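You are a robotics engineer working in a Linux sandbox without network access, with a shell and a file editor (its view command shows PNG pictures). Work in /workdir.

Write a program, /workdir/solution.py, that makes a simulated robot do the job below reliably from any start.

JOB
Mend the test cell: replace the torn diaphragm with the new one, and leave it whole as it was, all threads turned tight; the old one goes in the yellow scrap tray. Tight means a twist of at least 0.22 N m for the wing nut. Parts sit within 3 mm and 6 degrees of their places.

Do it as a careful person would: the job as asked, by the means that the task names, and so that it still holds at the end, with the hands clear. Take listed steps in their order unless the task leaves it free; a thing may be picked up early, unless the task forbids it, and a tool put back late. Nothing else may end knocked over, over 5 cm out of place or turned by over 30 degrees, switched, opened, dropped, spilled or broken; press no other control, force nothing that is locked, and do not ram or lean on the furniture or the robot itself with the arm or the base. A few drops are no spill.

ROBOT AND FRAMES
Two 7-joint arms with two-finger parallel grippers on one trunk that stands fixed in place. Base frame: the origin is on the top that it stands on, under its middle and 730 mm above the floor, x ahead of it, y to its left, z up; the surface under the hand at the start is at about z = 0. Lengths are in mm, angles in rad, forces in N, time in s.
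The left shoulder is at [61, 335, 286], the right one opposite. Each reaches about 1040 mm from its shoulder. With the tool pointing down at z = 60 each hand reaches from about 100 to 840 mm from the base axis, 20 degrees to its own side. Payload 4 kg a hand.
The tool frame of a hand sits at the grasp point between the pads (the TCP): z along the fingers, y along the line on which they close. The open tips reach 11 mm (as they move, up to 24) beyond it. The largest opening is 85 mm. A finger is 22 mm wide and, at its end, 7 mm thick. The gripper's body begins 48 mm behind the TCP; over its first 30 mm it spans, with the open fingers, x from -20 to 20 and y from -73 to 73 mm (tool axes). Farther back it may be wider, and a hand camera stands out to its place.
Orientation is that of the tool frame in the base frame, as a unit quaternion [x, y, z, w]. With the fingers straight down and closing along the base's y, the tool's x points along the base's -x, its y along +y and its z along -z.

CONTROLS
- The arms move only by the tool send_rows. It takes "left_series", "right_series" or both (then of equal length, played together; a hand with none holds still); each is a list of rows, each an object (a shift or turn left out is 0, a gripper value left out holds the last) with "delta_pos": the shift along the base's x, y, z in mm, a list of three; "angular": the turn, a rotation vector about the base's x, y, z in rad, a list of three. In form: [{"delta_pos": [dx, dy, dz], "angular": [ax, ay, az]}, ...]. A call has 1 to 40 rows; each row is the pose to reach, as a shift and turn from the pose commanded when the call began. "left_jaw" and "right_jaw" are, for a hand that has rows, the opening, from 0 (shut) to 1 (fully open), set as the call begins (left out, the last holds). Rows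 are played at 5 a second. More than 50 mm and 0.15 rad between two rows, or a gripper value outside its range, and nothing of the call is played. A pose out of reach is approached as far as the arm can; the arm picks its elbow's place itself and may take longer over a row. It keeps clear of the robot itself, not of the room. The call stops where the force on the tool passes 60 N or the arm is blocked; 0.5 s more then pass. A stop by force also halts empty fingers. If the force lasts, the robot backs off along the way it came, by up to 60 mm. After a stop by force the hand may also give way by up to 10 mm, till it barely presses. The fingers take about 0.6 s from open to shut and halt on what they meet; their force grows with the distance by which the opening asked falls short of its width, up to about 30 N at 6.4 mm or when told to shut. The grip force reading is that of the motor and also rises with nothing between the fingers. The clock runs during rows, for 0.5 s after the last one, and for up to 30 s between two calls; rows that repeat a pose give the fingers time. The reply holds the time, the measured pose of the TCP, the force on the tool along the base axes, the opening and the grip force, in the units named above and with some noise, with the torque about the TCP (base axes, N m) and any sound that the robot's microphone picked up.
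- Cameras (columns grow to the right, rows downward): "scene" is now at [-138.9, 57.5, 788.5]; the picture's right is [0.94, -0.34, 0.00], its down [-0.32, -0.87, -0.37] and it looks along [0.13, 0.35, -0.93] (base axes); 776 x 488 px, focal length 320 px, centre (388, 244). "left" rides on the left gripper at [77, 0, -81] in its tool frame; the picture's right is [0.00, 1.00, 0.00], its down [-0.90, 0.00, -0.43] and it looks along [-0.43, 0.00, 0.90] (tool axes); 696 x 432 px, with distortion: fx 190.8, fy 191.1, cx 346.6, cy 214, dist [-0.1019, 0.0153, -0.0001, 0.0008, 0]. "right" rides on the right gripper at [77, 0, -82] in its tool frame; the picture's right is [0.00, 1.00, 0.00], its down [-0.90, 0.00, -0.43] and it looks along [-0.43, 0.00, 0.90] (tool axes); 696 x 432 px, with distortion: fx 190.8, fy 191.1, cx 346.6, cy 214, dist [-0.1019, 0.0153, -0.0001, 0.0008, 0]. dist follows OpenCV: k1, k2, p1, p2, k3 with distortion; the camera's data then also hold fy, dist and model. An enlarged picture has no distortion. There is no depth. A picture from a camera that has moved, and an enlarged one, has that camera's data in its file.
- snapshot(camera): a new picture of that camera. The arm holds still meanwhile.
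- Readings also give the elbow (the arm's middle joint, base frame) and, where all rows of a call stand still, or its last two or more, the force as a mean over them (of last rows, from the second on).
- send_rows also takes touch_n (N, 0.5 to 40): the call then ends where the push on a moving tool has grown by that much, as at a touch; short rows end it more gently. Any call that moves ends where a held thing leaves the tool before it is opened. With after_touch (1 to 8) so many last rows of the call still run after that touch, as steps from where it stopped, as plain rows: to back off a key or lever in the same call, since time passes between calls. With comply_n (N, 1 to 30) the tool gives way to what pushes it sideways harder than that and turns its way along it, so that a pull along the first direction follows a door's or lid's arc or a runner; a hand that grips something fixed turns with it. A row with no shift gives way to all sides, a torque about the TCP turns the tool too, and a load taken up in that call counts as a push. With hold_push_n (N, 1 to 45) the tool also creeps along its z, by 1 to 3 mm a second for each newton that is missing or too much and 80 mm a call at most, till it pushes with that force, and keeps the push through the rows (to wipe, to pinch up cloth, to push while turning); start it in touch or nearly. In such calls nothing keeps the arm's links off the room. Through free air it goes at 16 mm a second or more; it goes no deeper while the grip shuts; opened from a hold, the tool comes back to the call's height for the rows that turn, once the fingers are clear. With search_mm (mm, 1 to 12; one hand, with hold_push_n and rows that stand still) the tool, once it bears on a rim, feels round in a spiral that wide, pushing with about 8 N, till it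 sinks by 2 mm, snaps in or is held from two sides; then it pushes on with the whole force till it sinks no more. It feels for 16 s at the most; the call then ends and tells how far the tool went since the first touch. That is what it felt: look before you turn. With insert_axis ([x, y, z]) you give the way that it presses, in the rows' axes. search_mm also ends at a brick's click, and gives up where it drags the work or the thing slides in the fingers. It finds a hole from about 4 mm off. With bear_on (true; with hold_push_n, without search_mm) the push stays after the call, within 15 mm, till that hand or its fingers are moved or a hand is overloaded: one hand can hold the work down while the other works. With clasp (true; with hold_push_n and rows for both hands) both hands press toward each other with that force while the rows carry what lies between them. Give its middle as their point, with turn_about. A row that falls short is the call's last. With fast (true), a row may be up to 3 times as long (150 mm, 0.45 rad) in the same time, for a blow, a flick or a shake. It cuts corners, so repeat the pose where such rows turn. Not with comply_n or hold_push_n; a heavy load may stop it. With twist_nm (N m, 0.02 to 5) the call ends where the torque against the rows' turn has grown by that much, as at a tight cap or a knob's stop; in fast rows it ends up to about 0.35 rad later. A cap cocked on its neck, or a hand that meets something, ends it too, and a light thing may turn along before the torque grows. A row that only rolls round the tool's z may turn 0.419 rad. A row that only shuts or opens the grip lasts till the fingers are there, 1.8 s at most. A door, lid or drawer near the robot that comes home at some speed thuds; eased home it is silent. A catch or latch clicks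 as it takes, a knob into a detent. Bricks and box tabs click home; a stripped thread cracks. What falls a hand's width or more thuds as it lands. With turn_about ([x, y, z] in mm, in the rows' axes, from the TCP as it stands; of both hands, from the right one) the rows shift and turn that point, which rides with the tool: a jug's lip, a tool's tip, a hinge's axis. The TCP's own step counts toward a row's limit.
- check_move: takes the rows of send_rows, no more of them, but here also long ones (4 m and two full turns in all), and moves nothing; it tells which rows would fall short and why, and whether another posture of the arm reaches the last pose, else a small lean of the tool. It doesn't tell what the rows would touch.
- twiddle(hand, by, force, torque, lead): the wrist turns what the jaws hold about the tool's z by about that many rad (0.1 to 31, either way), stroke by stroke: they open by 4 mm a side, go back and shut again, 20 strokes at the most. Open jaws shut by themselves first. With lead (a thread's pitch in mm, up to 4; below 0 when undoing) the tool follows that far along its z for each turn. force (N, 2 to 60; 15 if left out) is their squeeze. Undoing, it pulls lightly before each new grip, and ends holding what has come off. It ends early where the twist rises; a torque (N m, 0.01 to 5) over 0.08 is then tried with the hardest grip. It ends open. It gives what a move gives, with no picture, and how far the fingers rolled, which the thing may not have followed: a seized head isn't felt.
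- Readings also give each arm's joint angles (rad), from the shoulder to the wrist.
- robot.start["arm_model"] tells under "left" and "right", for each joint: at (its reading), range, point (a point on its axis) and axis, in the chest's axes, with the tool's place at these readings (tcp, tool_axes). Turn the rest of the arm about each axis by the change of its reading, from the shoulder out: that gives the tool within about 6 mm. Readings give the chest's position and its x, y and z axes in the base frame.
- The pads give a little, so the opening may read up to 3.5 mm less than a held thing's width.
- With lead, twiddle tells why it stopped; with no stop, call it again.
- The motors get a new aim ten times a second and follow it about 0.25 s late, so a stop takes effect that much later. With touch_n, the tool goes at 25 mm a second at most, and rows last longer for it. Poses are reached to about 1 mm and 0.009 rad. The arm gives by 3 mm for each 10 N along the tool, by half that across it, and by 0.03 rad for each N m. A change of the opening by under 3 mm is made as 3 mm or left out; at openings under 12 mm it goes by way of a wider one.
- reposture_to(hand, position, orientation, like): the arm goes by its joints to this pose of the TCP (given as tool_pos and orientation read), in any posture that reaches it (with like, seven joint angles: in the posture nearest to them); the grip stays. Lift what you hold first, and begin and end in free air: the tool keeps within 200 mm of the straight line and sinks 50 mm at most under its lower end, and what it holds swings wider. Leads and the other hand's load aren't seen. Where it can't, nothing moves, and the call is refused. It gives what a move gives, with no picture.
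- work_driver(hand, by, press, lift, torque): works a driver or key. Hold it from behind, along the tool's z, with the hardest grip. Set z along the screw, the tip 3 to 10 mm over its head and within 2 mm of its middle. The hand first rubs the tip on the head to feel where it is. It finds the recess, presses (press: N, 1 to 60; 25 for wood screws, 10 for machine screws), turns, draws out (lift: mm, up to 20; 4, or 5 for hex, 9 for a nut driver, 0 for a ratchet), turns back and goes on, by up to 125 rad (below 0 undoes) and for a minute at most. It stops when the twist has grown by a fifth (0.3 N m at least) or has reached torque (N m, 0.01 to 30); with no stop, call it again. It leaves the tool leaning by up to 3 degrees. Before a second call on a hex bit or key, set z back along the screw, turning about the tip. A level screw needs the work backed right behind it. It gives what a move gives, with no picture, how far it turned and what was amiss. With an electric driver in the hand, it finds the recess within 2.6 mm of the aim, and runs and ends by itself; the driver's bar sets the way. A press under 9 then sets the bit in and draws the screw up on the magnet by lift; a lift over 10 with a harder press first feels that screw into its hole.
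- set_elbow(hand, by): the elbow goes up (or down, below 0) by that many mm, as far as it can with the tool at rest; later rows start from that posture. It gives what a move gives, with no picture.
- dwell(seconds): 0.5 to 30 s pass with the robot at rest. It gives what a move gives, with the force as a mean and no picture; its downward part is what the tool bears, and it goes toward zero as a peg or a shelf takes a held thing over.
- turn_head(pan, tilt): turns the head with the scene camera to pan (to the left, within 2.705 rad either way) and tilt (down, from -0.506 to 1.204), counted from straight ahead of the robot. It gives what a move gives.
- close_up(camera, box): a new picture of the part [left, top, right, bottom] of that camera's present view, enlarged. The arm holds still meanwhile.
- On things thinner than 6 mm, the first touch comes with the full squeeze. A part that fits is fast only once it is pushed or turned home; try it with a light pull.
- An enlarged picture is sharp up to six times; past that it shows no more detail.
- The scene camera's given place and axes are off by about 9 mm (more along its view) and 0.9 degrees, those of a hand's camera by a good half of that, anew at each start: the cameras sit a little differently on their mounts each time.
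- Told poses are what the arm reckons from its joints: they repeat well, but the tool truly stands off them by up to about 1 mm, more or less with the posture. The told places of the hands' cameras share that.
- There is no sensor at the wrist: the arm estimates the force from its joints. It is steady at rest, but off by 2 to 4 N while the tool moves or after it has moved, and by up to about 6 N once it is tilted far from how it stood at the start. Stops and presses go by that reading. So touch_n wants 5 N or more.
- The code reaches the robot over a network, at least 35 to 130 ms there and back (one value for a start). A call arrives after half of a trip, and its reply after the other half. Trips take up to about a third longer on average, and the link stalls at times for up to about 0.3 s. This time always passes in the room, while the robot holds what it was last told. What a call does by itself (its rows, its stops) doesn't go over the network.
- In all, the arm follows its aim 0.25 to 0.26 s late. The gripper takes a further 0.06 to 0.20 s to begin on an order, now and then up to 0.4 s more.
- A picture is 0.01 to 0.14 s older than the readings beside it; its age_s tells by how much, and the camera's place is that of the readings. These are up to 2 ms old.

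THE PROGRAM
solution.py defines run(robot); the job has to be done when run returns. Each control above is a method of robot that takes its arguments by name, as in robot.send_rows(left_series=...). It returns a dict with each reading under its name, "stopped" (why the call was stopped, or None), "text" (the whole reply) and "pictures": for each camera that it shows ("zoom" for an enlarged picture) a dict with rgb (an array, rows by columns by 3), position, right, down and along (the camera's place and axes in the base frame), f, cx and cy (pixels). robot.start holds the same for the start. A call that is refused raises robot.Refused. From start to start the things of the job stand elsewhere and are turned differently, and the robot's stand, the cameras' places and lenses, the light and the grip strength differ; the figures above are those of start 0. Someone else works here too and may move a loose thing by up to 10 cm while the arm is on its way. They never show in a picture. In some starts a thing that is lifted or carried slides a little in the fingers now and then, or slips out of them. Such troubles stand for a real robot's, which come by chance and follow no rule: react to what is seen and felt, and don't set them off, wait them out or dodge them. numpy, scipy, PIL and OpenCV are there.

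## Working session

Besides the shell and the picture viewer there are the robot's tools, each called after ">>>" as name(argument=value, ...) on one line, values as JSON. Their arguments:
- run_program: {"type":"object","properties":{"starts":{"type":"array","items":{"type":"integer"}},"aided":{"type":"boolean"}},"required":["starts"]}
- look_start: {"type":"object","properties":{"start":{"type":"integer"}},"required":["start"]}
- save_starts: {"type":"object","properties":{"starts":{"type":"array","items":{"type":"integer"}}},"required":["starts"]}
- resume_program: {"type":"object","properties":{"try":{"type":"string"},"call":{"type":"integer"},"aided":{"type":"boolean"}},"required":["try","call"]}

Start 0 reads:
time: 0.0
left_tool_pos: [428.4, 446.2, 276.1]
left_orientation: [0.0, 1.0, 0.0, 0.0]
left_wrist_force: [0.0, 0.0, 0.1]
left_ft_torque: [-0.01, 0.01, 0.0]
left_opening: 85.2
left_grasp_force: 0.0
left_joint angles: [0.175, 0.237, 0.609, 1.726, -0.145, 1.222, -2.67]
left_elbow: [162.1, 319.0, 694.0]
right_tool_pos: [373.4, 43.8, 320.3]
right_orientation: [0.0, 1.0, 0.0, 0.0]
right_wrist_force: [0.0, 0.1, 0.1]
right_ft_torque: [-0.03, -0.01, 0.01]
right_opening: 85.2
right_grasp_force: 0.0
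right_joint angles: [0.878, 0.431, 0.012, 1.262, -0.005, 1.449, 2.276]
right_elbow: [176.1, -197.9, 668.0]
chest position: [-0.0, -0.0, 285.9]
chest axes: [[1.0, 0.0, 0.0], [0.0, 1.0, 0.0], [0.0, 0.0, 1.0]]
head pan, tilt: [1.22, 1.192]
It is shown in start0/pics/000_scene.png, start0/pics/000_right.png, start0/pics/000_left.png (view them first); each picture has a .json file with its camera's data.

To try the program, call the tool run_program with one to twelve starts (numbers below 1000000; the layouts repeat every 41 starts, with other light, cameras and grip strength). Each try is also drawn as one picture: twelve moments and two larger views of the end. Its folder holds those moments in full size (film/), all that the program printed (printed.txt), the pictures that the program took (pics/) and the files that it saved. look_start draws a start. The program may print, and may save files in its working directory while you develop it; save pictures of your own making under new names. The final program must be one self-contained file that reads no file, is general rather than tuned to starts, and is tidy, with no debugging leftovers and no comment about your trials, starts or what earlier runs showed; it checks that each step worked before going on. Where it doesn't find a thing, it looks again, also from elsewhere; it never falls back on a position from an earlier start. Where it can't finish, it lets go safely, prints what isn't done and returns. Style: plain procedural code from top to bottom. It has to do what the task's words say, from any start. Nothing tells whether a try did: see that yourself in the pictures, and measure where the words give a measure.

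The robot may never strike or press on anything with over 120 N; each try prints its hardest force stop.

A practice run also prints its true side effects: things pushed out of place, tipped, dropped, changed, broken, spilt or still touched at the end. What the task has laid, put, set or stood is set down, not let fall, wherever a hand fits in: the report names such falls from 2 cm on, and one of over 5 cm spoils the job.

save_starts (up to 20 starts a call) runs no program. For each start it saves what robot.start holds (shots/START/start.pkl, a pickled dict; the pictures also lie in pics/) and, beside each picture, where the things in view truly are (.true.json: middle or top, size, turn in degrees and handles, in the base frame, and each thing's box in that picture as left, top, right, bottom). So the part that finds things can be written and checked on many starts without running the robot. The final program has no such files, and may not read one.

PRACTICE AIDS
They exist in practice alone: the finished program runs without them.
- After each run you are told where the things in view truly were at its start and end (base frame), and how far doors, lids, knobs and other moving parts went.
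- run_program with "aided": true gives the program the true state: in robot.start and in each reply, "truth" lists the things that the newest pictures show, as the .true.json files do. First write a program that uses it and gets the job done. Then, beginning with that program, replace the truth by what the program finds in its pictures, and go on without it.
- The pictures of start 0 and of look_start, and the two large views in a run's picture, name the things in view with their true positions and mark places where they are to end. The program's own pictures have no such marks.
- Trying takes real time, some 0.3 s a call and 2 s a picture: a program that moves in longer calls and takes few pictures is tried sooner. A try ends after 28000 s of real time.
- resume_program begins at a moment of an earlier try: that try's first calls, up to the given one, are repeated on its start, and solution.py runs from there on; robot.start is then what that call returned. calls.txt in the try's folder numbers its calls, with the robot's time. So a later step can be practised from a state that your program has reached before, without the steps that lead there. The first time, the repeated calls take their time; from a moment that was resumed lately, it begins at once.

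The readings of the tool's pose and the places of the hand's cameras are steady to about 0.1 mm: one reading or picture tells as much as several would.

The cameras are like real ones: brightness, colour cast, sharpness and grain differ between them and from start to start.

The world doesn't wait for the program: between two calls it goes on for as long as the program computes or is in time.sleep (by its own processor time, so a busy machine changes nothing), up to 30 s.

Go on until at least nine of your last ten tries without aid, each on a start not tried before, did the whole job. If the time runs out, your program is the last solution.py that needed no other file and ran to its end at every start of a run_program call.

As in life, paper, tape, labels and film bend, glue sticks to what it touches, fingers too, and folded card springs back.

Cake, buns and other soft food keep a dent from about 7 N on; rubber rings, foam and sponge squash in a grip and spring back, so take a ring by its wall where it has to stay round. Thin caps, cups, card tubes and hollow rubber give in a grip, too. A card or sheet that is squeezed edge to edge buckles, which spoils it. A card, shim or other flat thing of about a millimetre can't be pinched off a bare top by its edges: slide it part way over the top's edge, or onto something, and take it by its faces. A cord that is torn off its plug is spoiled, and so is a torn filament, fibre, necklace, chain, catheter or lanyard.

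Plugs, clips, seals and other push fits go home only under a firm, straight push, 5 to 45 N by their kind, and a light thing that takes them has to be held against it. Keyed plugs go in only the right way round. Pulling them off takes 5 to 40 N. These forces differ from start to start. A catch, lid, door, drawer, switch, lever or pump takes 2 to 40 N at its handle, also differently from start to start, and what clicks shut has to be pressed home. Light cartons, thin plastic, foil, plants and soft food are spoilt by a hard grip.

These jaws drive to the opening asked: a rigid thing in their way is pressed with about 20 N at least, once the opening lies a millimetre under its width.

```bash
cd /workdir; ls -laR . | head -50; cat start0/pics/*.json; nproc; free -g; python3 -V
```

```text
.:
total 16
drwxr-xr-x  4 agent agent 4096 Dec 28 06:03 .
drwxr-xr-x 22 root  root  4096 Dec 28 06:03 ..
drwxr-xr-x  2 agent agent 4096 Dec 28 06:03 pics
drwxr-xr-x  3 agent agent 4096 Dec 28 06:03 start0

./pics:
total 8
drwxr-xr-x 2 agent agent 4096 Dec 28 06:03 .
drwxr-xr-x 4 agent agent 4096 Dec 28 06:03 ..

./start0:
total 12
drwxr-xr-x 3 agent agent 4096 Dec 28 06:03 .
drwxr-xr-x 4 agent agent 4096 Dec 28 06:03 ..
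drwxr-xr-x 2 agent agent 4096 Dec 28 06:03 pics

./start0/pics:
total 1444
drwxr-xr-x 2 agent agent   4096 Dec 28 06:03 .
drwxr-xr-x 3 agent agent   4096 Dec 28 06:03 ..
-rw-r--r-- 1 agent agent    273 Jan  1  1970 000_left.json
-rw-r--r-- 1 agent agent 488684 Jan  1  1970 000_left.png
-rw-r--r-- 1 agent agent    267 Jan  1  1970 000_right.json
-rw-r--r-- 1 agent agent 464915 Jan  1  1970 000_right.png
-rw-r--r-- 1 agent agent    194 Jan  1  1970 000_scene.json
-rw-r--r-- 1 agent agent 498899 Jan  1  1970 000_scene.png
{"position": [351.2, 446.4, 358.0], "right": [-0.0003, 1.0, -0.0007], "down": [0.9025, 0.0006, 0.4308], "along": [0.4308, -0.0005, -0.9025], "f": 190.8, "cx": 346.6, "cy": 214.0, "fy": 191.1, "dist": [-0.1019, 0.0153, -0.0001, 0.0008, 0], "model": "radial", "age_s": 0.046}{"position": [296.4, 43.4, 403.0], "right": [-0.001, 1.0, 0.0004], "down": [0.9023, 0.0007, 0.431], "along": [0.431, 0.0008, -0.9023], "f": 190.8, "cx": 346.6, "cy": 214.0, "fy": 191.1, "dist": [-0.1019, 0.0153, -0.0001, 0.0008, 0], "model": "radial", "age_s": 0.018}{"position": [-138.9, 57.5, 788.5], "right": [0.9391, -0.3437, 0.0], "down": [-0.3193, -0.8724, -0.3701], "along": [0.1272, 0.3476, -0.929], "f": 319.8, "cx": 388.0, "cy": 244.0, "age_s": 0.024}2
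               total        used        free      shared  buff/cache   available
Mem:               3           0           3           0           0           3
Swap:              0           0           0
Python 3.13.15
```

View /workdir/start0/pics/000_scene.png

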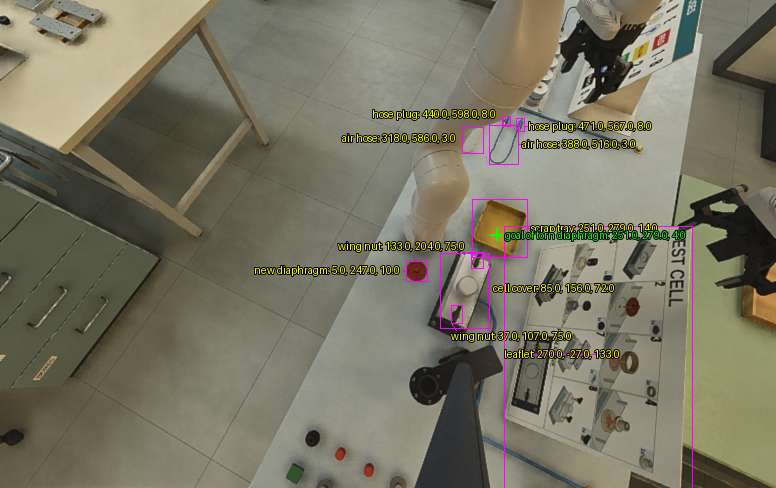

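View /workdir/start0/pics/000_right.png

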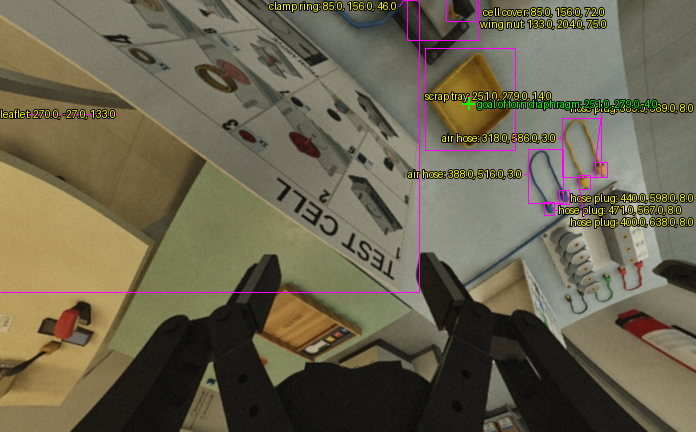

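View /workdir/start0/pics/000_left.png

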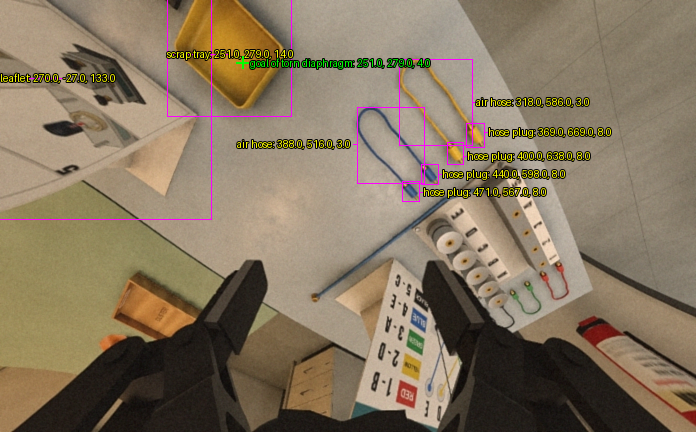

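>>> save_starts(starts=[0,1,2,3,4,5,6,7,8,9,10,11,12,13,14,15,16,17,18,19])

```text
shots/0: start.pkl, pics/000_scene.true.json, pics/000_right.true.json, pics/000_left.true.json
shots/1: start.pkl, pics/000_scene.true.json, pics/000_right.true.json, pics/000_left.true.json
shots/2: start.pkl, pics/000_scene.true.json, pics/000_right.true.json, pics/000_left.true.json
shots/3: start.pkl, pics/000_scene.true.json, pics/000_right.true.json, pics/000_left.true.json
shots/4: start.pkl, pics/000_scene.true.json, pics/000_right.true.json, pics/000_left.true.json
shots/5: start.pkl, pics/000_scene.true.json, pics/000_right.true.json, pics/000_left.true.json
shots/6: start.pkl, pics/000_scene.true.json, pics/000_right.true.json, pics/000_left.true.json
shots/7: start.pkl, pics/000_scene.true.json, pics/000_right.true.json, pics/000_left.true.json
shots/8: start.pkl, pics/000_scene.true.json, pics/000_right.true.json, pics/000_left.true.json
shots/9: start.pkl, pics/000_scene.true.json, pics/000_right.true.json, pics/000_left.true.json
shots/10: start.pkl, pics/000_scene.true.json, pics/000_right.true.json, pics/000_left.true.json
shots/11: start.pkl, pics/000_scene.true.json, pics/000_right.true.json, pics/000_left.true.json
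shots/12: start.pkl, pics/000_scene.true.json, pics/000_right.true.json, pics/000_left.true.json
shots/13: start.pkl, pics/000_scene.true.json, pics/000_right.true.json, pics/000_left.true.json
shots/14: start.pkl, pics/000_scene.true.json, pics/000_right.true.json, pics/000_left.true.json
shots/15: start.pkl, pics/000_scene.true.json, pics/000_right.true.json, pics/000_left.true.json
shots/16: start.pkl, pics/000_scene.true.json, pics/000_right.true.json, pics/000_left.true.json
shots/17: start.pkl, pics/000_scene.true.json, pics/000_right.true.json, pics/000_left.true.json
shots/18: start.pkl, pics/000_scene.true.json, pics/000_right.true.json, pics/000_left.true.json
shots/19: start.pkl, pics/000_scene.true.json, pics/000_right.true.json, pics/000_left.true.json
```

>>> look_start(start=1)

```text
time: 0.0
left_tool_pos: [351.7, 486.6, 371.3]
left_orientation: [-0.001, 1.0, 0.0, -0.001]
left_wrist_force: [-0.1, 0.0, 0.0]
left_ft_torque: [0.02, -0.01, 0.03]
left_opening: 85.1
left_grasp_force: 0.0
left_joint angles: [-0.202, 0.037, 0.309, 1.616, -0.009, 1.492, -2.634]
left_elbow: [76.0, 339.1, 706.2]
right_tool_pos: [370.1, 69.2, 285.1]
right_orientation: [0.0, 1.0, 0.0, 0.0]
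right_wrist_force: [-0.1, 0.0, -0.1]
right_ft_torque: [0.0, -0.01, 0.0]
right_opening: 85.1
right_grasp_force: 0.2
right_joint angles: [0.922, 0.487, 0.021, 1.285, -0.01, 1.368, 2.241]
right_elbow: [184.0, -175.9, 658.1]
chest position: [0.2, 0.0, 285.7]
chest axes: [[1.0, 0.0, 0.0], [0.0, 1.0, 0.0], [0.0, 0.0, 1.0]]
head pan, tilt: [1.0, 1.154]
pictures: runs/002_start1/pics/000_scene.png, runs/002_start1/pics/000_right.png, runs/002_start1/pics/000_left.png
```

```bash
cd /workdir; cat shots/0/pics/000_scene.true.json; echo; cat shots/0/pics/000_right.true.json; echo; python3 -c "
import pickle
d=pickle.load(open('shots/0/start.pkl','rb'))
for k,v in d.items():
    if k!='pictures': print(k,':',v)
for k,v in d['pictures'].items(): print(k,{a:(b if a!='rgb' else b.shape) for a,b in v.items()})
"; ls shots/0/pics; pip list 2>/dev/null
```

```text
{"time_s": 0.0, "things": [{"name": "new diaphragm", "centre": [5.0, 247.0, 10.0], "size": [55.0, 55.0, 19.0], "yaw": 50.0, "tilt": 0, "foot_top_z": [0.0, 19.0], "box": [406, 261, 427, 281]}, {"name": "clamp ring", "centre": [85.0, 156.0, 46.0], "size": [56.0, 56.0, 14.0], "yaw": -135.0, "tilt": 0, "foot_top_z": [39.0, 53.0]}, {"name": "cell cover", "centre": [85.0, 156.0, 72.0], "size": [166.0, 58.0, 38.0], "yaw": -135.0, "tilt": 0, "foot_top_z": [53.0, 91.0], "box": [440, 253, 489, 328]}, {"name": "wing nut", "centre": [133.0, 204.0, 75.0], "size": [38.0, 19.0, 28.0], "yaw": -135.0, "tilt": 0, "foot_top_z": [61.0, 89.0], "box": [471, 252, 483, 268]}, {"name": "wing nut", "centre": [37.0, 107.0, 75.0], "size": [38.0, 19.0, 28.0], "yaw": -135.0, "tilt": 0, "foot_top_z": [61.0, 89.0], "box": [451, 305, 462, 323]}, {"name": "yellow scrap tray", "top": [251.0, 279.0, 4.0], "size": [124.0, 104.0], "yaw": -135.0}, {"name": "leaflet",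 "centre": [270.0, -27.0, 133.0], "size": [420.0, 193.0, 265.0], "yaw": -131.0, "tilt": 0, "foot_top_z": [0.0, 265.0], "box": [504, 226, 692, 488]}, {"name": "air hose", "centre": [388.0, 516.0, 3.0], "corners": [[333.0, 487.0, 2.0], [356.0, 466.0, 2.0], [455.0, 552.0, 7.0], [424.0, 583.0, 7.0]], "top_z": 7.0, "box": [489, 125, 518, 164]}, {"name": "hose plug", "centre": [471.0, 567.0, 8.0], "size": [15.0, 15.0, 46.0], "yaw": -32.0, "tilt": 90, "foot_top_z": [0.0, 15.0], "box": [516, 118, 524, 131]}, {"name": "hose plug", "centre": [440.0, 598.0, 8.0], "size": [15.0, 15.0, 46.0], "yaw": 103.0, "tilt": 90, "foot_top_z": [0.0, 15.0], "box": [502, 116, 510, 126]}, {"name": "air hose", "centre": [318.0, 586.0, 3.0], "corners": [[264.0, 552.0, 2.0], [289.0, 531.0, 2.0], [385.0, 622.0, 7.0], [354.0, 653.0, 7.0]], "top_z": 7.0, "box": [462, 127, 483, 153]}, {"name": "hose plug", "centre": [400.0, 638.0, 8.0], "size": [15.0, 15.0, 46.0], "yaw": -19.0, "tilt": 90, "foot_top_z": [0.0, 15.0]}, {"name": "hose plug", "centre": [369.0, 669.0, 8.0], "size": [15.0, 15.0, 46.0], "yaw": 122.0, "tilt": 90, "foot_top_z": [0.0, 15.0]}, {"name": "scrap tray", "centre": [251.0, 279.0, 14.0], "size": [130.0, 110.0, 28.0], "yaw": -135.0, "tilt": 0, "foot_top_z": [0.0, 28.0], "box": [472, 199, 527, 257]}]}
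{"time_s": 0.0, "things": [{"name": "new diaphragm", "centre": [5.0, 247.0, 10.0], "size": [55.0, 55.0, 19.0], "yaw": 50.0, "tilt": 0, "foot_top_z": [0.0, 19.0]}, {"name": "clamp ring", "centre": [85.0, 156.0, 46.0], "size": [56.0, 56.0, 14.0], "yaw": -135.0, "tilt": 0, "foot_top_z": [39.0, 53.0], "box": [403, -14, 416, 0]}, {"name": "cell cover", "centre": [85.0, 156.0, 72.0], "size": [166.0, 58.0, 38.0], "yaw": -135.0, "tilt": 0, "foot_top_z": [53.0, 91.0], "box": [407, -13, 479, 40]}, {"name": "wing nut", "centre": [133.0, 204.0, 75.0], "size": [38.0, 19.0, 28.0], "yaw": -135.0, "tilt": 0, "foot_top_z": [61.0, 89.0], "box": [446, -11, 476, 21]}, {"name": "wing nut", "centre": [37.0, 107.0, 75.0], "size": [38.0, 19.0, 28.0], "yaw": -135.0, "tilt": 0, "foot_top_z": [61.0, 89.0]}, {"name": "yellow scrap tray", "top": [251.0, 279.0, 4.0], "size": [124.0, 104.0], "yaw": -135.0}, {"name": "leaflet", "centre": [270.0, -27.0, 133.0], "size": [420.0, 193.0, 265.0], "yaw": -131.0, "tilt": 0, "foot_top_z": [0.0, 265.0], "box": [-87, -58, 419, 292]}, {"name": "air hose", "centre": [388.0, 516.0, 3.0], "corners": [[333.0, 487.0, 2.0], [356.0, 466.0, 2.0], [455.0, 552.0, 7.0], [424.0, 583.0, 7.0]], "top_z": 7.0, "box": [528, 149, 563, 203]}, {"name": "hose plug", "centre": [471.0, 567.0, 8.0], "size": [15.0, 15.0, 46.0], "yaw": -32.0, "tilt": 90, "foot_top_z": [0.0, 15.0], "box": [544, 202, 554, 215]}, {"name": "hose plug", "centre": [440.0, 598.0, 8.0], "size": [15.0, 15.0, 46.0], "yaw": 103.0, "tilt": 90, "foot_top_z": [0.0, 15.0], "box": [559, 190, 569, 204]}, {"name": "air hose", "centre": [318.0, 586.0, 3.0], "corners": [[264.0, 552.0, 2.0], [289.0, 531.0, 2.0], [385.0, 622.0, 7.0], [354.0, 653.0, 7.0]], "top_z": 7.0, "box": [562, 118, 601, 177]}, {"name": "hose plug", "centre":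 [400.0, 638.0, 8.0], "size": [15.0, 15.0, 46.0], "yaw": -19.0, "tilt": 90, "foot_top_z": [0.0, 15.0], "box": [579, 175, 590, 189]}, {"name": "hose plug", "centre": [369.0, 669.0, 8.0], "size": [15.0, 15.0, 46.0], "yaw": 122.0, "tilt": 90, "foot_top_z": [0.0, 15.0], "box": [595, 162, 607, 177]}, {"name": "scrap tray", "centre": [251.0, 279.0, 14.0], "size": [130.0, 110.0, 28.0], "yaw": -135.0, "tilt": 0, "foot_top_z": [0.0, 28.0], "box": [425, 48, 515, 150]}]}
stopped : None
text : time: 0.0
left_tool_pos: [428.4, 446.2, 276.1]
left_orientation: [0.0, 1.0, 0.0, 0.0]
left_wrist_force: [0.0, 0.0, 0.1]
left_ft_torque: [-0.01, 0.01, 0.0]
left_opening: 85.2
left_grasp_force: 0.0
left_joint angles: [0.175, 0.237, 0.609, 1.726, -0.145, 1.222, -2.67]
left_elbow: [162.1, 319.0, 694.0]
right_tool_pos: [373.4, 43.8, 320.3]
right_orientation: [0.0, 1.0, 0.0, 0.0]
right_wrist_force: [0.0, 0.1, 0.1]
right_ft_torque: [-0.03, -0.01, 0.01]
right_opening: 85.2
right_grasp_force: 0.0
right_joint angles: [0.878, 0.431, 0.012, 1.262, -0.005, 1.449, 2.276]
right_elbow: [176.1, -197.9, 668.0]
chest position: [-0.0, -0.0, 285.9]
chest axes: [[1.0, 0.0, 0.0], [0.0, 1.0, 0.0], [0.0, 0.0, 1.0]]
head pan, tilt: [1.22, 1.192]
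time : 0.0
left_tool_pos : [428.4, 446.2, 276.1]
left_orientation : [0.0, 1.0, 0.0, 0.0]
left_wrist_force : [0.0, 0.0, 0.1]
left_ft_torque : [-0.01, 0.01, 0.0]
left_opening : 85.2
left_grasp_force : 0.0
left_joint angles : [0.175, 0.237, 0.609, 1.726, -0.145, 1.222, -2.67]
left_elbow : [162.1, 319.0, 694.0]
right_tool_pos : [373.4, 43.8, 320.3]
right_orientation : [0.0, 1.0, 0.0, 0.0]
right_wrist_force : [0.0, 0.1, 0.1]
right_ft_torque : [-0.03, -0.01, 0.01]
right_opening : 85.2
right_grasp_force : 0.0
right_joint angles : [0.878, 0.431, 0.012, 1.262, -0.005, 1.449, 2.276]
right_elbow : [176.1, -197.9, 668.0]
chest position : [-0.0, -0.0, 285.9]
chest axes : [[1.0, 0.0, 0.0], [0.0, 1.0, 0.0], [0.0, 0.0, 1.0]]
head pan, tilt : [1.22, 1.192]
arm_model : {'left': {'at': [0.17488, 0.23771, 0.6086, 1.72665, -0.14434, 1.22191, -2.67088], 'range': [[-3.05433, 3.05433], [-2.19911, 2.19911], [-3.05433, 3.05433], [0.03491, 2.53073], [-3.05433, 3.05433], [-2.04204, 2.04204], [-3.05433, 3.05433]], 'point': [[60.0, 330.0, -128.3], [60.9, 335.3, 0.0], [110.8, 333.0, 204.5], [162.2, 318.6, 408.1], [339.4, 401.5, 336.0], [428.3, 446.4, 299.8], [428.4, 446.2, 132.3]], 'axis': [[0.0, 0.0, -1.0], [0.1739, 0.9848, 0.0], [0.2319, -0.041, 0.9719], [-0.4045, 0.9046, 0.1347], [0.8379, 0.4255, -0.3418], [-0.4529, 0.8915, -0.0004], [0.0003, -0.0004, -1.0]], 'slides': [False, False, False, False, False, False, False], 'tcp': [428.4, 446.1, -9.7], 'tool_axes': [[-1.0, 0.0006, -0.0003], [0.0006, 1.0, -0.0004], [0.0003, -0.0004, -1.0]]}, 'right': {'at': [0.87773, 0.43057, 0.01292, 1.26222, -0.00541, 1.44845, 2.27643], 'range': [[-3.05433, 3.05433], [-2.19911, 2.19911], [-3.05433, 3.05433], [0.03491, 2.53073], [-3.05433, 3.05433], [-2.04204, 2.04204], [-3.05433, 3.05433]], 'point': [[60.0, -330.0, -128.3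], [64.1, -333.4, 0.0], [125.1, -270.0, 191.2], [176.4, -198.3, 382.4], [305.6, -36.6, 357.0], [373.7, 43.5, 344.1], [373.6, 43.7, 176.7]], 'axis': [[0.0, 0.0, 1.0], [-0.7693, 0.6388, 0.0], [-0.2666, -0.3211, -0.9088], [-0.7618, 0.6478, -0.0054], [-0.6435, -0.7558, 0.1215], [-0.7614, 0.6483, 0.0], [-0.0003, -0.0004, 1.0]], 'slides': [False, False, False, False, False, False, False], 'tcp': [373.6, 43.8, 34.6], 'tool_axes': [[-1.0, -0.0003, -0.0003], [-0.0003, 1.0, 0.0004], [0.0003, 0.0004, -1.0]]}}
scene {'position': array([-138.9,   57.5,  788.5]), 'right': array([ 0.9391, -0.3437,  0.    ]), 'down': array([-0.3193, -0.8724, -0.3701]), 'along': array([ 0.1272,  0.3476, -0.929 ]), 'f': 319.8, 'cx': 388.0, 'cy': 244.0, 'age_s': 0.024, 'rgb': (488, 776, 3)}
right {'position': array([296.4,  43.4, 403. ]), 'right': array([-1.e-03,  1.e+00,  4.e-04]), 'down': array([9.023e-01, 7.000e-04, 4.310e-01]), 'along': array([ 4.310e-01,  8.000e-04, -9.023e-01]), 'f': 190.8, 'cx': 346.6, 'cy': 214.0, 'fy': 191.1, 'dist': array([-1.019e-01,  1.530e-02, -1.000e-04,  8.000e-04,  0.000e+00]), 'model': 'radial', 'age_s': 0.018, 'rgb': (432, 696, 3)}
left {'position': array([351.2, 446.4, 358. ]), 'right': array([-3.e-04,  1.e+00, -7.e-04]), 'down': array([9.025e-01, 6.000e-04, 4.308e-01]), 'along': array([ 4.308e-01, -5.000e-04, -9.025e-01]), 'f': 190.8, 'cx': 346.6, 'cy': 214.0, 'fy': 191.1, 'dist': array([-1.019e-01,  1.530e-02, -1.000e-04,  8.000e-04,  0.000e+00]), 'model': 'radial', 'age_s': 0.046, 'rgb': (432, 696, 3)}
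000_left.json
000_left.png
000_left.true.json
000_right.json
000_right.png
000_right.true.json
000_scene.json
000_scene.png
000_scene.true.json
```

View /workdir/runs/002_start1/pics/000_scene.png

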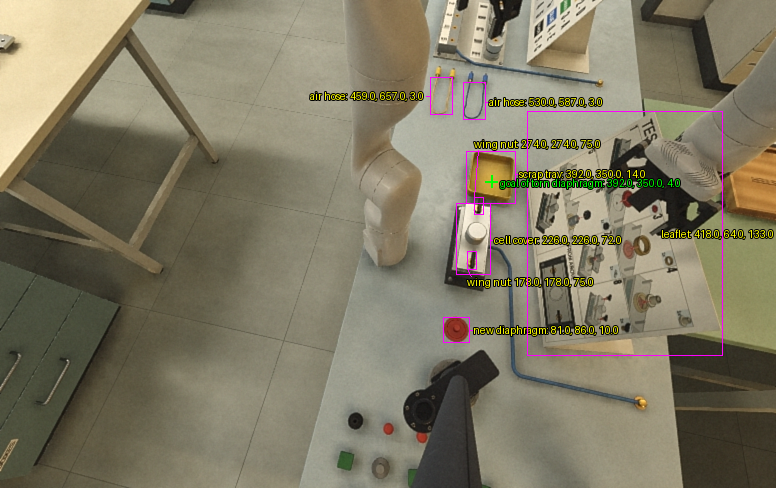

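```bash
cd /workdir; cat > tab.py <<'E'
import json,pickle,glob,numpy as np,sys,os
for s in sorted(int(x) for x in os.listdir('shots')):
    d=pickle.load(open(f'shots/{s}/start.pkl','rb'))
    T={}
    for c in ['scene','left','right']:
        for t in json.load(open(f'shots/{s}/pics/000_{c}.true.json'))['things']:
            T[(t['name'],tuple(t.get('centre',t.get('top'))))]=t
    o=f"{s} L{d['left_tool_pos']} R{d['right_tool_pos']} head{d['head pan, tilt']}\n"
    for (n,c),t in T.items():
        if 'hose' in n or n.startswith('yellow'): continue
        o+=f"     {n} {c} {t.get('size')} yaw {t.get('yaw')}\n"
    print(o,end='')
E
python3 tab.py
```

```text
0 L[428.4, 446.2, 276.1] R[373.4, 43.8, 320.3] head[1.22, 1.192]
     new diaphragm (5.0, 247.0, 10.0) [55.0, 55.0, 19.0] yaw 50.0
     clamp ring (85.0, 156.0, 46.0) [56.0, 56.0, 14.0] yaw -135.0
     cell cover (85.0, 156.0, 72.0) [166.0, 58.0, 38.0] yaw -135.0
     wing nut (133.0, 204.0, 75.0) [38.0, 19.0, 28.0] yaw -135.0
     wing nut (37.0, 107.0, 75.0) [38.0, 19.0, 28.0] yaw -135.0
     leaflet (270.0, -27.0, 133.0) [420.0, 193.0, 265.0] yaw -131.0
     scrap tray (251.0, 279.0, 14.0) [130.0, 110.0, 28.0] yaw -135.0
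1 L[351.7, 486.6, 371.3] R[370.1, 69.2, 285.1] head[1.0, 1.154]
     new diaphragm (81.0, 86.0, 10.0) [55.0, 55.0, 19.0] yaw -63.0
     clamp ring (226.0, 226.0, 46.0) [56.0, 56.0, 14.0] yaw -135.0
     cell cover (226.0, 226.0, 72.0) [166.0, 58.0, 38.0] yaw -135.0
     wing nut (274.0, 274.0, 75.0) [38.0, 19.0, 28.0] yaw -135.0
     wing nut (178.0, 178.0, 75.0) [38.0, 19.0, 28.0] yaw -135.0
     leaflet (418.0, 64.0, 133.0) [420.0, 193.0, 265.0] yaw -127.0
     scrap tray (392.0, 350.0, 14.0) [130.0, 110.0, 28.0] yaw -135.0
2 L[369.7, 541.6, 356.7] R[376.1, 10.4, 270.6] head[1.079, 1.147]
     new diaphragm (55.0, 141.0, 10.0) [55.0, 55.0, 19.0] yaw 129.0
     clamp ring (226.0, 226.0, 46.0) [56.0, 56.0, 14.0] yaw -135.0
     cell cover (226.0, 226.0, 72.0) [166.0, 58.0, 38.0] yaw -135.0
     wing nut (274.0, 274.0, 75.0) [38.0, 19.0, 28.0] yaw -135.0
     wing nut (178.0, 178.0, 75.0) [38.0, 19.0, 28.0] yaw -135.0
     leaflet (423.0, 62.0, 133.0) [420.0, 193.0, 265.0] yaw -128.0
     scrap tray (392.0, 350.0, 14.0) [130.0, 110.0, 28.0] yaw -135.0
3 L[361.4, 505.6, 343.4] R[376.1, 20.6, 302.8] head[0.356, 1.201]
     new diaphragm (284.0, 144.0, 10.0) [55.0, 55.0, 19.0] yaw 14.0
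     clamp ring (156.0, 156.0, 46.0) [56.0, 56.0, 14.0] yaw -135.0
     cell cover (156.0, 156.0, 72.0) [166.0, 58.0, 38.0] yaw -135.0
     wing nut (204.0, 204.0, 75.0) [38.0, 19.0, 28.0] yaw -135.0
     wing nut (107.0, 107.0, 75.0) [38.0, 19.0, 28.0] yaw -135.0
     leaflet (417.0, 44.0, 133.0) [420.0, 193.0, 265.0] yaw -139.0
     scrap tray (322.0, 279.0, 14.0) [130.0, 110.0, 28.0] yaw -135.0
4 L[411.9, 492.2, 335.1] R[376.4, 14.1, 317.3] head[0.365, 1.176]
     new diaphragm (41.0, 211.0, 10.0) [55.0, 55.0, 19.0] yaw -75.0
     clamp ring (156.0, 156.0, 46.0) [56.0, 56.0, 14.0] yaw -135.0
     cell cover (156.0, 156.0, 72.0) [166.0, 58.0, 38.0] yaw -135.0
     wing nut (204.0, 204.0, 75.0) [38.0, 19.0, 28.0] yaw -135.0
     wing nut (107.0, 107.0, 75.0) [38.0, 19.0, 28.0] yaw -135.0
     leaflet (431.0, 50.0, 133.0) [420.0, 193.0, 265.0] yaw -143.0
     scrap tray (322.0, 279.0, 14.0) [130.0, 110.0, 28.0] yaw -135.0
5 L[430.4, 617.4, 272.4] R[375.8, 26.6, 354.7] head[0.84, 1.182]
     new diaphragm (36.0, 215.0, 10.0) [55.0, 55.0, 19.0] yaw -146.0
     clamp ring (226.0, 226.0, 46.0) [56.0, 56.0, 14.0] yaw -135.0
     cell cover (226.0, 226.0, 72.0) [166.0, 58.0, 38.0] yaw -135.0
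     wing nut (274.0, 274.0, 75.0) [38.0, 19.0, 28.0] yaw -135.0
     wing nut (178.0, 178.0, 75.0) [38.0, 19.0, 28.0] yaw -135.0
     leaflet (459.0, 63.0, 133.0) [420.0, 193.0, 265.0] yaw -126.0
     scrap tray (392.0, 350.0, 14.0) [130.0, 110.0, 28.0] yaw -135.0
6 L[341.1, 525.7, 368.8] R[368.8, 74.2, 303.0] head[0.408, 1.187]
     new diaphragm (9.0, 142.0, 10.0) [55.0, 55.0, 19.0] yaw 51.0
     clamp ring (156.0, 156.0, 46.0) [56.0, 56.0, 14.0] yaw -135.0
     cell cover (156.0, 156.0, 72.0) [166.0, 58.0, 38.0] yaw -135.0
     wing nut (204.0, 204.0, 75.0) [38.0, 19.0, 28.0] yaw -135.0
     wing nut (107.0, 107.0, 75.0) [38.0, 19.0, 28.0] yaw -135.0
     leaflet (338.0, -31.0, 133.0) [420.0, 193.0, 265.0] yaw -139.0
     scrap tray (322.0, 279.0, 14.0) [130.0, 110.0, 28.0] yaw -135.0
7 L[453.6, -75.2, 375.5] R[384.1, -451.4, 318.6] head[-1.007, 1.014]
     new diaphragm (323.0, -608.0, 10.0) [55.0, 55.0, 19.0] yaw -28.0
     clamp ring (339.0, -481.0, 46.0) [56.0, 56.0, 14.0] yaw -45.0
     cell cover (339.0, -481.0, 72.0) [166.0, 58.0, 38.0] yaw -45.0
     wing nut (291.0, -433.0, 75.0) [38.0, 19.0, 28.0] yaw -45.0
     wing nut (388.0, -529.0, 75.0) [38.0, 19.0, 28.0] yaw -45.0
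     leaflet (560.0, -266.0, 133.0) [420.0, 193.0, 265.0] yaw -51.0
     scrap tray (216.0, -315.0, 14.0) [130.0, 110.0, 28.0] yaw -45.0
8 L[349.3, 520.3, 350.3] R[369.8, 69.5, 327.6] head[0.45, 1.101]
     new diaphragm (85.0, 103.0, 10.0) [55.0, 55.0, 19.0] yaw 98.0
     clamp ring (226.0, 226.0, 46.0) [56.0, 56.0, 14.0] yaw -135.0
     cell cover (226.0, 226.0, 72.0) [166.0, 58.0, 38.0] yaw -135.0
     wing nut (274.0, 274.0, 75.0) [38.0, 19.0, 28.0] yaw -135.0
     wing nut (178.0, 178.0, 75.0) [38.0, 19.0, 28.0] yaw -135.0
     leaflet (454.0, 57.0, 133.0) [420.0, 193.0, 265.0] yaw -138.0
     scrap tray (392.0, 350.0, 14.0) [130.0, 110.0, 28.0] yaw -135.0
9 L[350.7, 474.9, 360.4] R[376.2, 2.1, 360.7] head[0.328, 1.147]
     new diaphragm (85.0, 93.0, 10.0) [55.0, 55.0, 19.0] yaw 174.0
     clamp ring (226.0, 226.0, 46.0) [56.0, 56.0, 14.0] yaw -135.0
     cell cover (226.0, 226.0, 72.0) [166.0, 58.0, 38.0] yaw -135.0
     wing nut (274.0, 274.0, 75.0) [38.0, 19.0, 28.0] yaw -135.0
     wing nut (178.0, 178.0, 75.0) [38.0, 19.0, 28.0] yaw -135.0
     leaflet (419.0, 21.0, 133.0) [420.0, 193.0, 265.0] yaw -131.0
     scrap tray (392.0, 350.0, 14.0) [130.0, 110.0, 28.0] yaw -135.0
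10 L[389.7, 491.6, 306.4] R[375.8, 12.5, 333.0] head[0.621, 0.925]
     new diaphragm (260.0, 175.0, 10.0) [55.0, 55.0, 19.0] yaw 179.0
     clamp ring (156.0, 226.0, 46.0) [56.0, 56.0, 14.0] yaw -135.0
     cell cover (156.0, 226.0, 72.0) [166.0, 58.0, 38.0] yaw -135.0
     wing nut (204.0, 274.0, 75.0) [38.0, 19.0, 28.0] yaw -135.0
     wing nut (107.0, 178.0, 75.0) [38.0, 19.0, 28.0] yaw -135.0
     leaflet (346.0, 4.0, 133.0) [420.0, 193.0, 265.0] yaw -140.0
     scrap tray (322.0, 350.0, 14.0) [130.0, 110.0, 28.0] yaw -135.0
11 L[394.2, 469.8, 348.1] R[452.3, 84.8, 270.9] head[0.546, 1.126]
     new diaphragm (132.0, 73.0, 10.0) [55.0, 55.0, 19.0] yaw -72.0
     clamp ring (226.0, 226.0, 46.0) [56.0, 56.0, 14.0] yaw -135.0
     cell cover (226.0, 226.0, 72.0) [166.0, 58.0, 38.0] yaw -135.0
     wing nut (274.0, 274.0, 75.0) [38.0, 19.0, 28.0] yaw -135.0
     wing nut (178.0, 178.0, 75.0) [38.0, 19.0, 28.0] yaw -135.0
     leaflet (479.0, 84.0, 133.0) [420.0, 193.0, 265.0] yaw -139.0
     scrap tray (392.0, 350.0, 14.0) [130.0, 110.0, 28.0] yaw -135.0
12 L[435.3, 451.1, 374.5] R[370.2, 67.0, 353.3] head[0.518, 1.196]
     new diaphragm (267.0, 179.0, 10.0) [55.0, 55.0, 19.0] yaw -4.0
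     clamp ring (156.0, 226.0, 46.0) [56.0, 56.0, 14.0] yaw -135.0
     cell cover (156.0, 226.0, 72.0) [166.0, 58.0, 38.0] yaw -135.0
     wing nut (204.0, 274.0, 75.0) [38.0, 19.0, 28.0] yaw -135.0
     wing nut (107.0, 178.0, 75.0) [38.0, 19.0, 28.0] yaw -135.0
     leaflet (391.0, 77.0, 133.0) [420.0, 193.0, 265.0] yaw -136.0
     scrap tray (322.0, 350.0, 14.0) [130.0, 110.0, 28.0] yaw -135.0
13 L[376.1, 501.5, 350.6] R[376.2, 4.2, 338.7] head[0.977, 1.201]
     new diaphragm (36.0, 136.0, 10.0) [55.0, 55.0, 19.0] yaw -79.0
     clamp ring (226.0, 226.0, 46.0) [56.0, 56.0, 14.0] yaw -135.0
     cell cover (226.0, 226.0, 72.0) [166.0, 58.0, 38.0] yaw -135.0
     wing nut (274.0, 274.0, 75.0) [38.0, 19.0, 28.0] yaw -135.0
     wing nut (178.0, 178.0, 75.0) [38.0, 19.0, 28.0] yaw -135.0
     leaflet (396.0, 19.0, 133.0) [420.0, 193.0, 265.0] yaw -128.0
     scrap tray (392.0, 350.0, 14.0) [130.0, 110.0, 28.0] yaw -135.0
14 L[440.2, 507.2, 298.9] R[374.2, 37.7, 289.0] head[0.49, 1.122]
     new diaphragm (41.0, 132.0, 10.0) [55.0, 55.0, 19.0] yaw 50.0
     clamp ring (226.0, 226.0, 46.0) [56.0, 56.0, 14.0] yaw -135.0
     cell cover (226.0, 226.0, 72.0) [166.0, 58.0, 38.0] yaw -135.0
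     wing nut (274.0, 274.0, 75.0) [38.0, 19.0, 28.0] yaw -135.0
     wing nut (178.0, 178.0, 75.0) [38.0, 19.0, 28.0] yaw -135.0
     leaflet (496.0, 110.0, 133.0) [420.0, 193.0, 265.0] yaw -140.0
     scrap tray (392.0, 350.0, 14.0) [130.0, 110.0, 28.0] yaw -135.0
15 L[435.9, 456.3, 350.2] R[371.9, 56.6, 245.9] head[0.361, 1.155]
     new diaphragm (68.0, 78.0, 10.0) [55.0, 55.0, 19.0] yaw -91.0
     clamp ring (226.0, 226.0, 46.0) [56.0, 56.0, 14.0] yaw -135.0
     cell cover (226.0, 226.0, 72.0) [166.0, 58.0, 38.0] yaw -135.0
     wing nut (274.0, 274.0, 75.0) [38.0, 19.0, 28.0] yaw -135.0
     wing nut (178.0, 178.0, 75.0) [38.0, 19.0, 28.0] yaw -135.0
     leaflet (510.0, 149.0, 133.0) [420.0, 193.0, 265.0] yaw -139.0
     scrap tray (392.0, 350.0, 14.0) [130.0, 110.0, 28.0] yaw -135.0
16 L[369.7, -70.1, 371.4] R[377.9, -476.7, 318.7] head[-0.644, 0.883]
     new diaphragm (239.0, -525.0, 10.0) [55.0, 55.0, 19.0] yaw -57.0
     clamp ring (339.0, -481.0, 46.0) [56.0, 56.0, 14.0] yaw -45.0
     cell cover (339.0, -481.0, 72.0) [166.0, 58.0, 38.0] yaw -45.0
     wing nut (291.0, -433.0, 75.0) [38.0, 19.0, 28.0] yaw -45.0
     wing nut (388.0, -529.0, 75.0) [38.0, 19.0, 28.0] yaw -45.0
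     leaflet (506.0, -257.0, 133.0) [420.0, 193.0, 265.0] yaw -48.0
     scrap tray (216.0, -315.0, 14.0) [130.0, 110.0, 28.0] yaw -45.0
17 L[463.1, 506.1, 277.7] R[376.0, 19.3, 354.1] head[0.733, 1.201]
     new diaphragm (287.0, 210.0, 10.0) [55.0, 55.0, 19.0] yaw 18.0
     clamp ring (156.0, 226.0, 46.0) [56.0, 56.0, 14.0] yaw -135.0
     cell cover (156.0, 226.0, 72.0) [166.0, 58.0, 38.0] yaw -135.0
     wing nut (204.0, 274.0, 75.0) [38.0, 19.0, 28.0] yaw -135.0
     wing nut (107.0, 178.0, 75.0) [38.0, 19.0, 28.0] yaw -135.0
     leaflet (336.0, 6.0, 133.0) [420.0, 193.0, 265.0] yaw -127.0
     scrap tray (322.0, 350.0, 14.0) [130.0, 110.0, 28.0] yaw -135.0
18 L[419.2, 496.0, 308.6] R[373.5, 49.0, 338.3] head[0.759, 1.175]
     new diaphragm (46.0, 163.0, 10.0) [55.0, 55.0, 19.0] yaw 98.0
     clamp ring (226.0, 226.0, 46.0) [56.0, 56.0, 14.0] yaw -135.0
     cell cover (226.0, 226.0, 72.0) [166.0, 58.0, 38.0] yaw -135.0
     wing nut (274.0, 274.0, 75.0) [38.0, 19.0, 28.0] yaw -135.0
     wing nut (178.0, 178.0, 75.0) [38.0, 19.0, 28.0] yaw -135.0
     leaflet (416.0, 16.0, 133.0) [420.0, 193.0, 265.0] yaw -125.0
     scrap tray (324.0, 359.0, 14.0) [130.0, 110.0, 28.0] yaw -45.0
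19 L[403.2, 480.2, 369.3] R[376.1, 3.9, 299.5] head[0.606, 1.201]
     new diaphragm (79.0, 93.0, 10.0) [55.0, 55.0, 19.0] yaw -33.0
     clamp ring (226.0, 226.0, 46.0) [56.0, 56.0, 14.0] yaw -135.0
     cell cover (226.0, 226.0, 72.0) [166.0, 58.0, 38.0] yaw -135.0
     wing nut (274.0, 274.0, 75.0) [38.0, 19.0, 28.0] yaw -135.0
     wing nut (178.0, 178.0, 75.0) [38.0, 19.0, 28.0] yaw -135.0
     leaflet (508.0, 119.0, 133.0) [420.0, 193.0, 265.0] yaw -123.0
     scrap tray (392.0, 350.0, 14.0) [130.0, 110.0, 28.0] yaw -135.0
```

```bash
cd /workdir; python3 -c "
from PIL import Image
ims=[Image.open(f'shots/{s}/pics/000_scene.png') for s in range(2,14)]
W=Image.new('RGB',(776*3,488*4))
for i,im in enumerate(ims): W.paste(im,(776*(i%3),488*(i//3)))
W.resize((776*3*3//4,488*3)).save('pics/m.png')
"
```

```text
(no output)
```

View /workdir/pics/m.png

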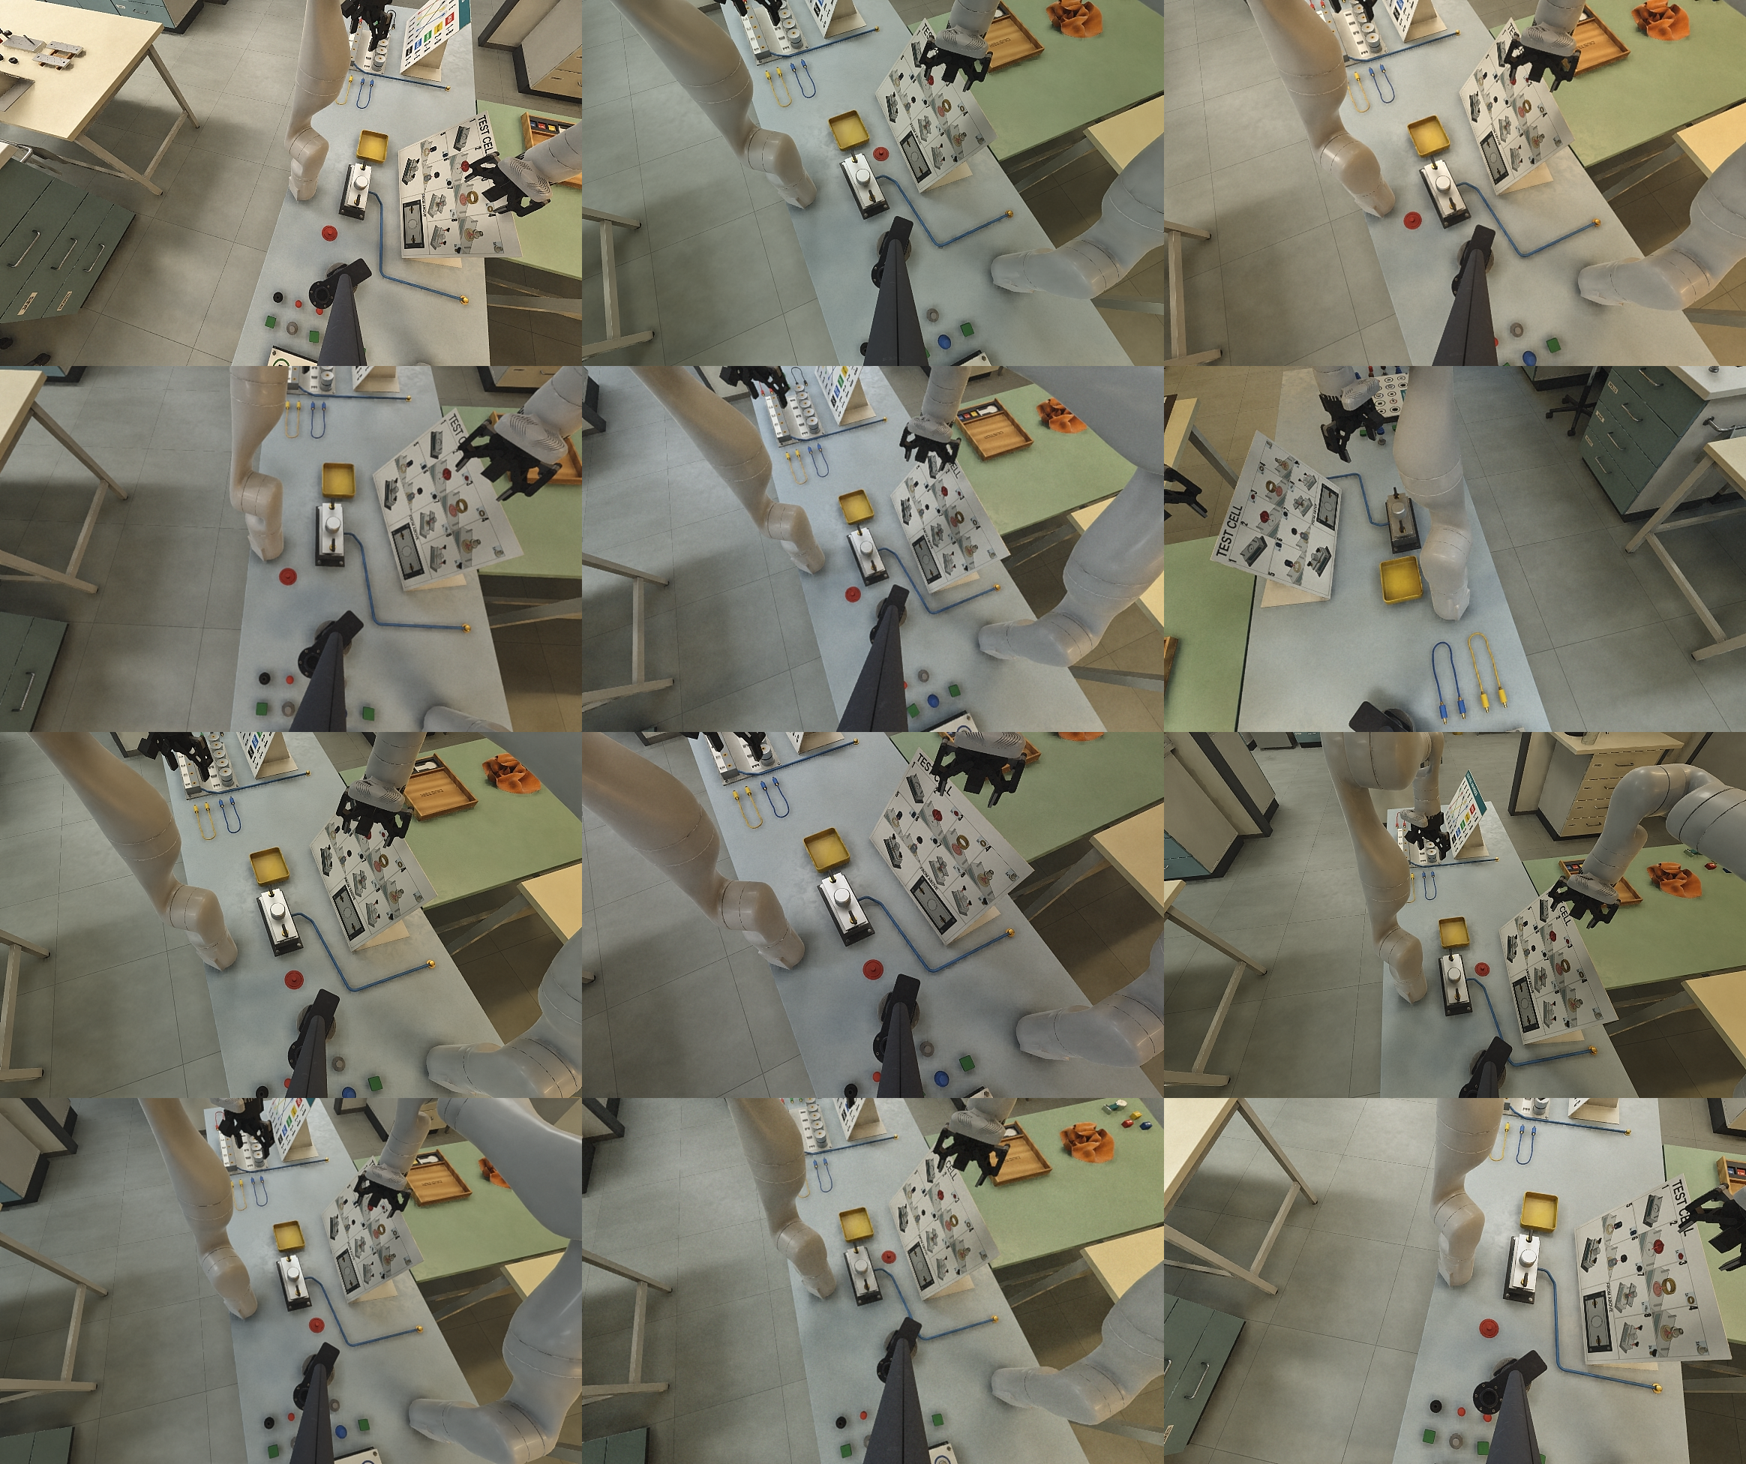

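>>> save_starts(starts=[20,21,22,23,24,25,26,27,28,29,30,31,32,33,34,35,36,37,38,39])

```text
shots/20: start.pkl, pics/000_scene.true.json, pics/000_right.true.json, pics/000_left.true.json
shots/21: start.pkl, pics/000_scene.true.json, pics/000_right.true.json, pics/000_left.true.json
shots/22: start.pkl, pics/000_scene.true.json, pics/000_right.true.json, pics/000_left.true.json
shots/23: start.pkl, pics/000_scene.true.json, pics/000_right.true.json, pics/000_left.true.json
shots/24: start.pkl, pics/000_scene.true.json, pics/000_right.true.json, pics/000_left.true.json
shots/25: start.pkl, pics/000_scene.true.json, pics/000_right.true.json, pics/000_left.true.json
start 26: the simulator could not run this start; take another
shots/27: start.pkl, pics/000_scene.true.json, pics/000_right.true.json, pics/000_left.true.json
shots/28: start.pkl, pics/000_scene.true.json, pics/000_right.true.json, pics/000_left.true.json
shots/29: start.pkl, pics/000_scene.true.json, pics/000_right.true.json, pics/000_left.true.json
shots/30: start.pkl, pics/000_scene.true.json, pics/000_right.true.json, pics/000_left.true.json
shots/31: start.pkl, pics/000_scene.true.json, pics/000_right.true.json, pics/000_left.true.json
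shots/32: start.pkl, pics/000_scene.true.json, pics/000_right.true.json, pics/000_left.true.json
shots/33: start.pkl, pics/000_scene.true.json, pics/000_right.true.json, pics/000_left.true.json
shots/34: start.pkl, pics/000_scene.true.json, pics/000_right.true.json, pics/000_left.true.json
shots/35: start.pkl, pics/000_scene.true.json, pics/000_right.true.json, pics/000_left.true.json
shots/36: start.pkl, pics/000_scene.true.json, pics/000_right.true.json, pics/000_left.true.json
shots/37: start.pkl, pics/000_scene.true.json, pics/000_right.true.json, pics/000_left.true.json
shots/38: start.pkl, pics/000_scene.true.json, pics/000_right.true.json, pics/000_left.true.json
shots/39: start.pkl, pics/000_scene.true.json, pics/000_right.true.json, pics/000_left.true.json
```

>>> save_starts(starts=[40,41,42,48])

```text
shots/40: start.pkl, pics/000_scene.true.json, pics/000_right.true.json, pics/000_left.true.json
shots/41: start.pkl, pics/000_scene.true.json, pics/000_right.true.json, pics/000_left.true.json
shots/42: start.pkl, pics/000_scene.true.json, pics/000_right.true.json, pics/000_left.true.json
shots/48: start.pkl, pics/000_scene.true.json, pics/000_right.true.json, pics/000_left.true.json
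```

```bash
cd /workdir; cat > solution.py <<'E'
import numpy as np
from PIL import Image
def run(robot):
    for i,b in enumerate([[500,226,700,488],[520,230,620,330],[600,230,700,330],[505,310,605,410],[595,310,695,410],[500,380,600,480],[590,380,690,480],[410,240,510,340],[395,250,440,292]]):
        r=robot.close_up(camera='scene',box=b)
        print(r['text'])
        p=r['pictures']['zoom']; print({k:(v if k!='rgb' else v.shape) for k,v in p.items()})
    r=robot.close_up(camera='right',box=[150,0,420,290])
    p=r['pictures']['zoom']; print({k:(v if k!='rgb' else v.shape) for k,v in p.items()})
    print(dir(robot))
E
```

```text
(no output)
```

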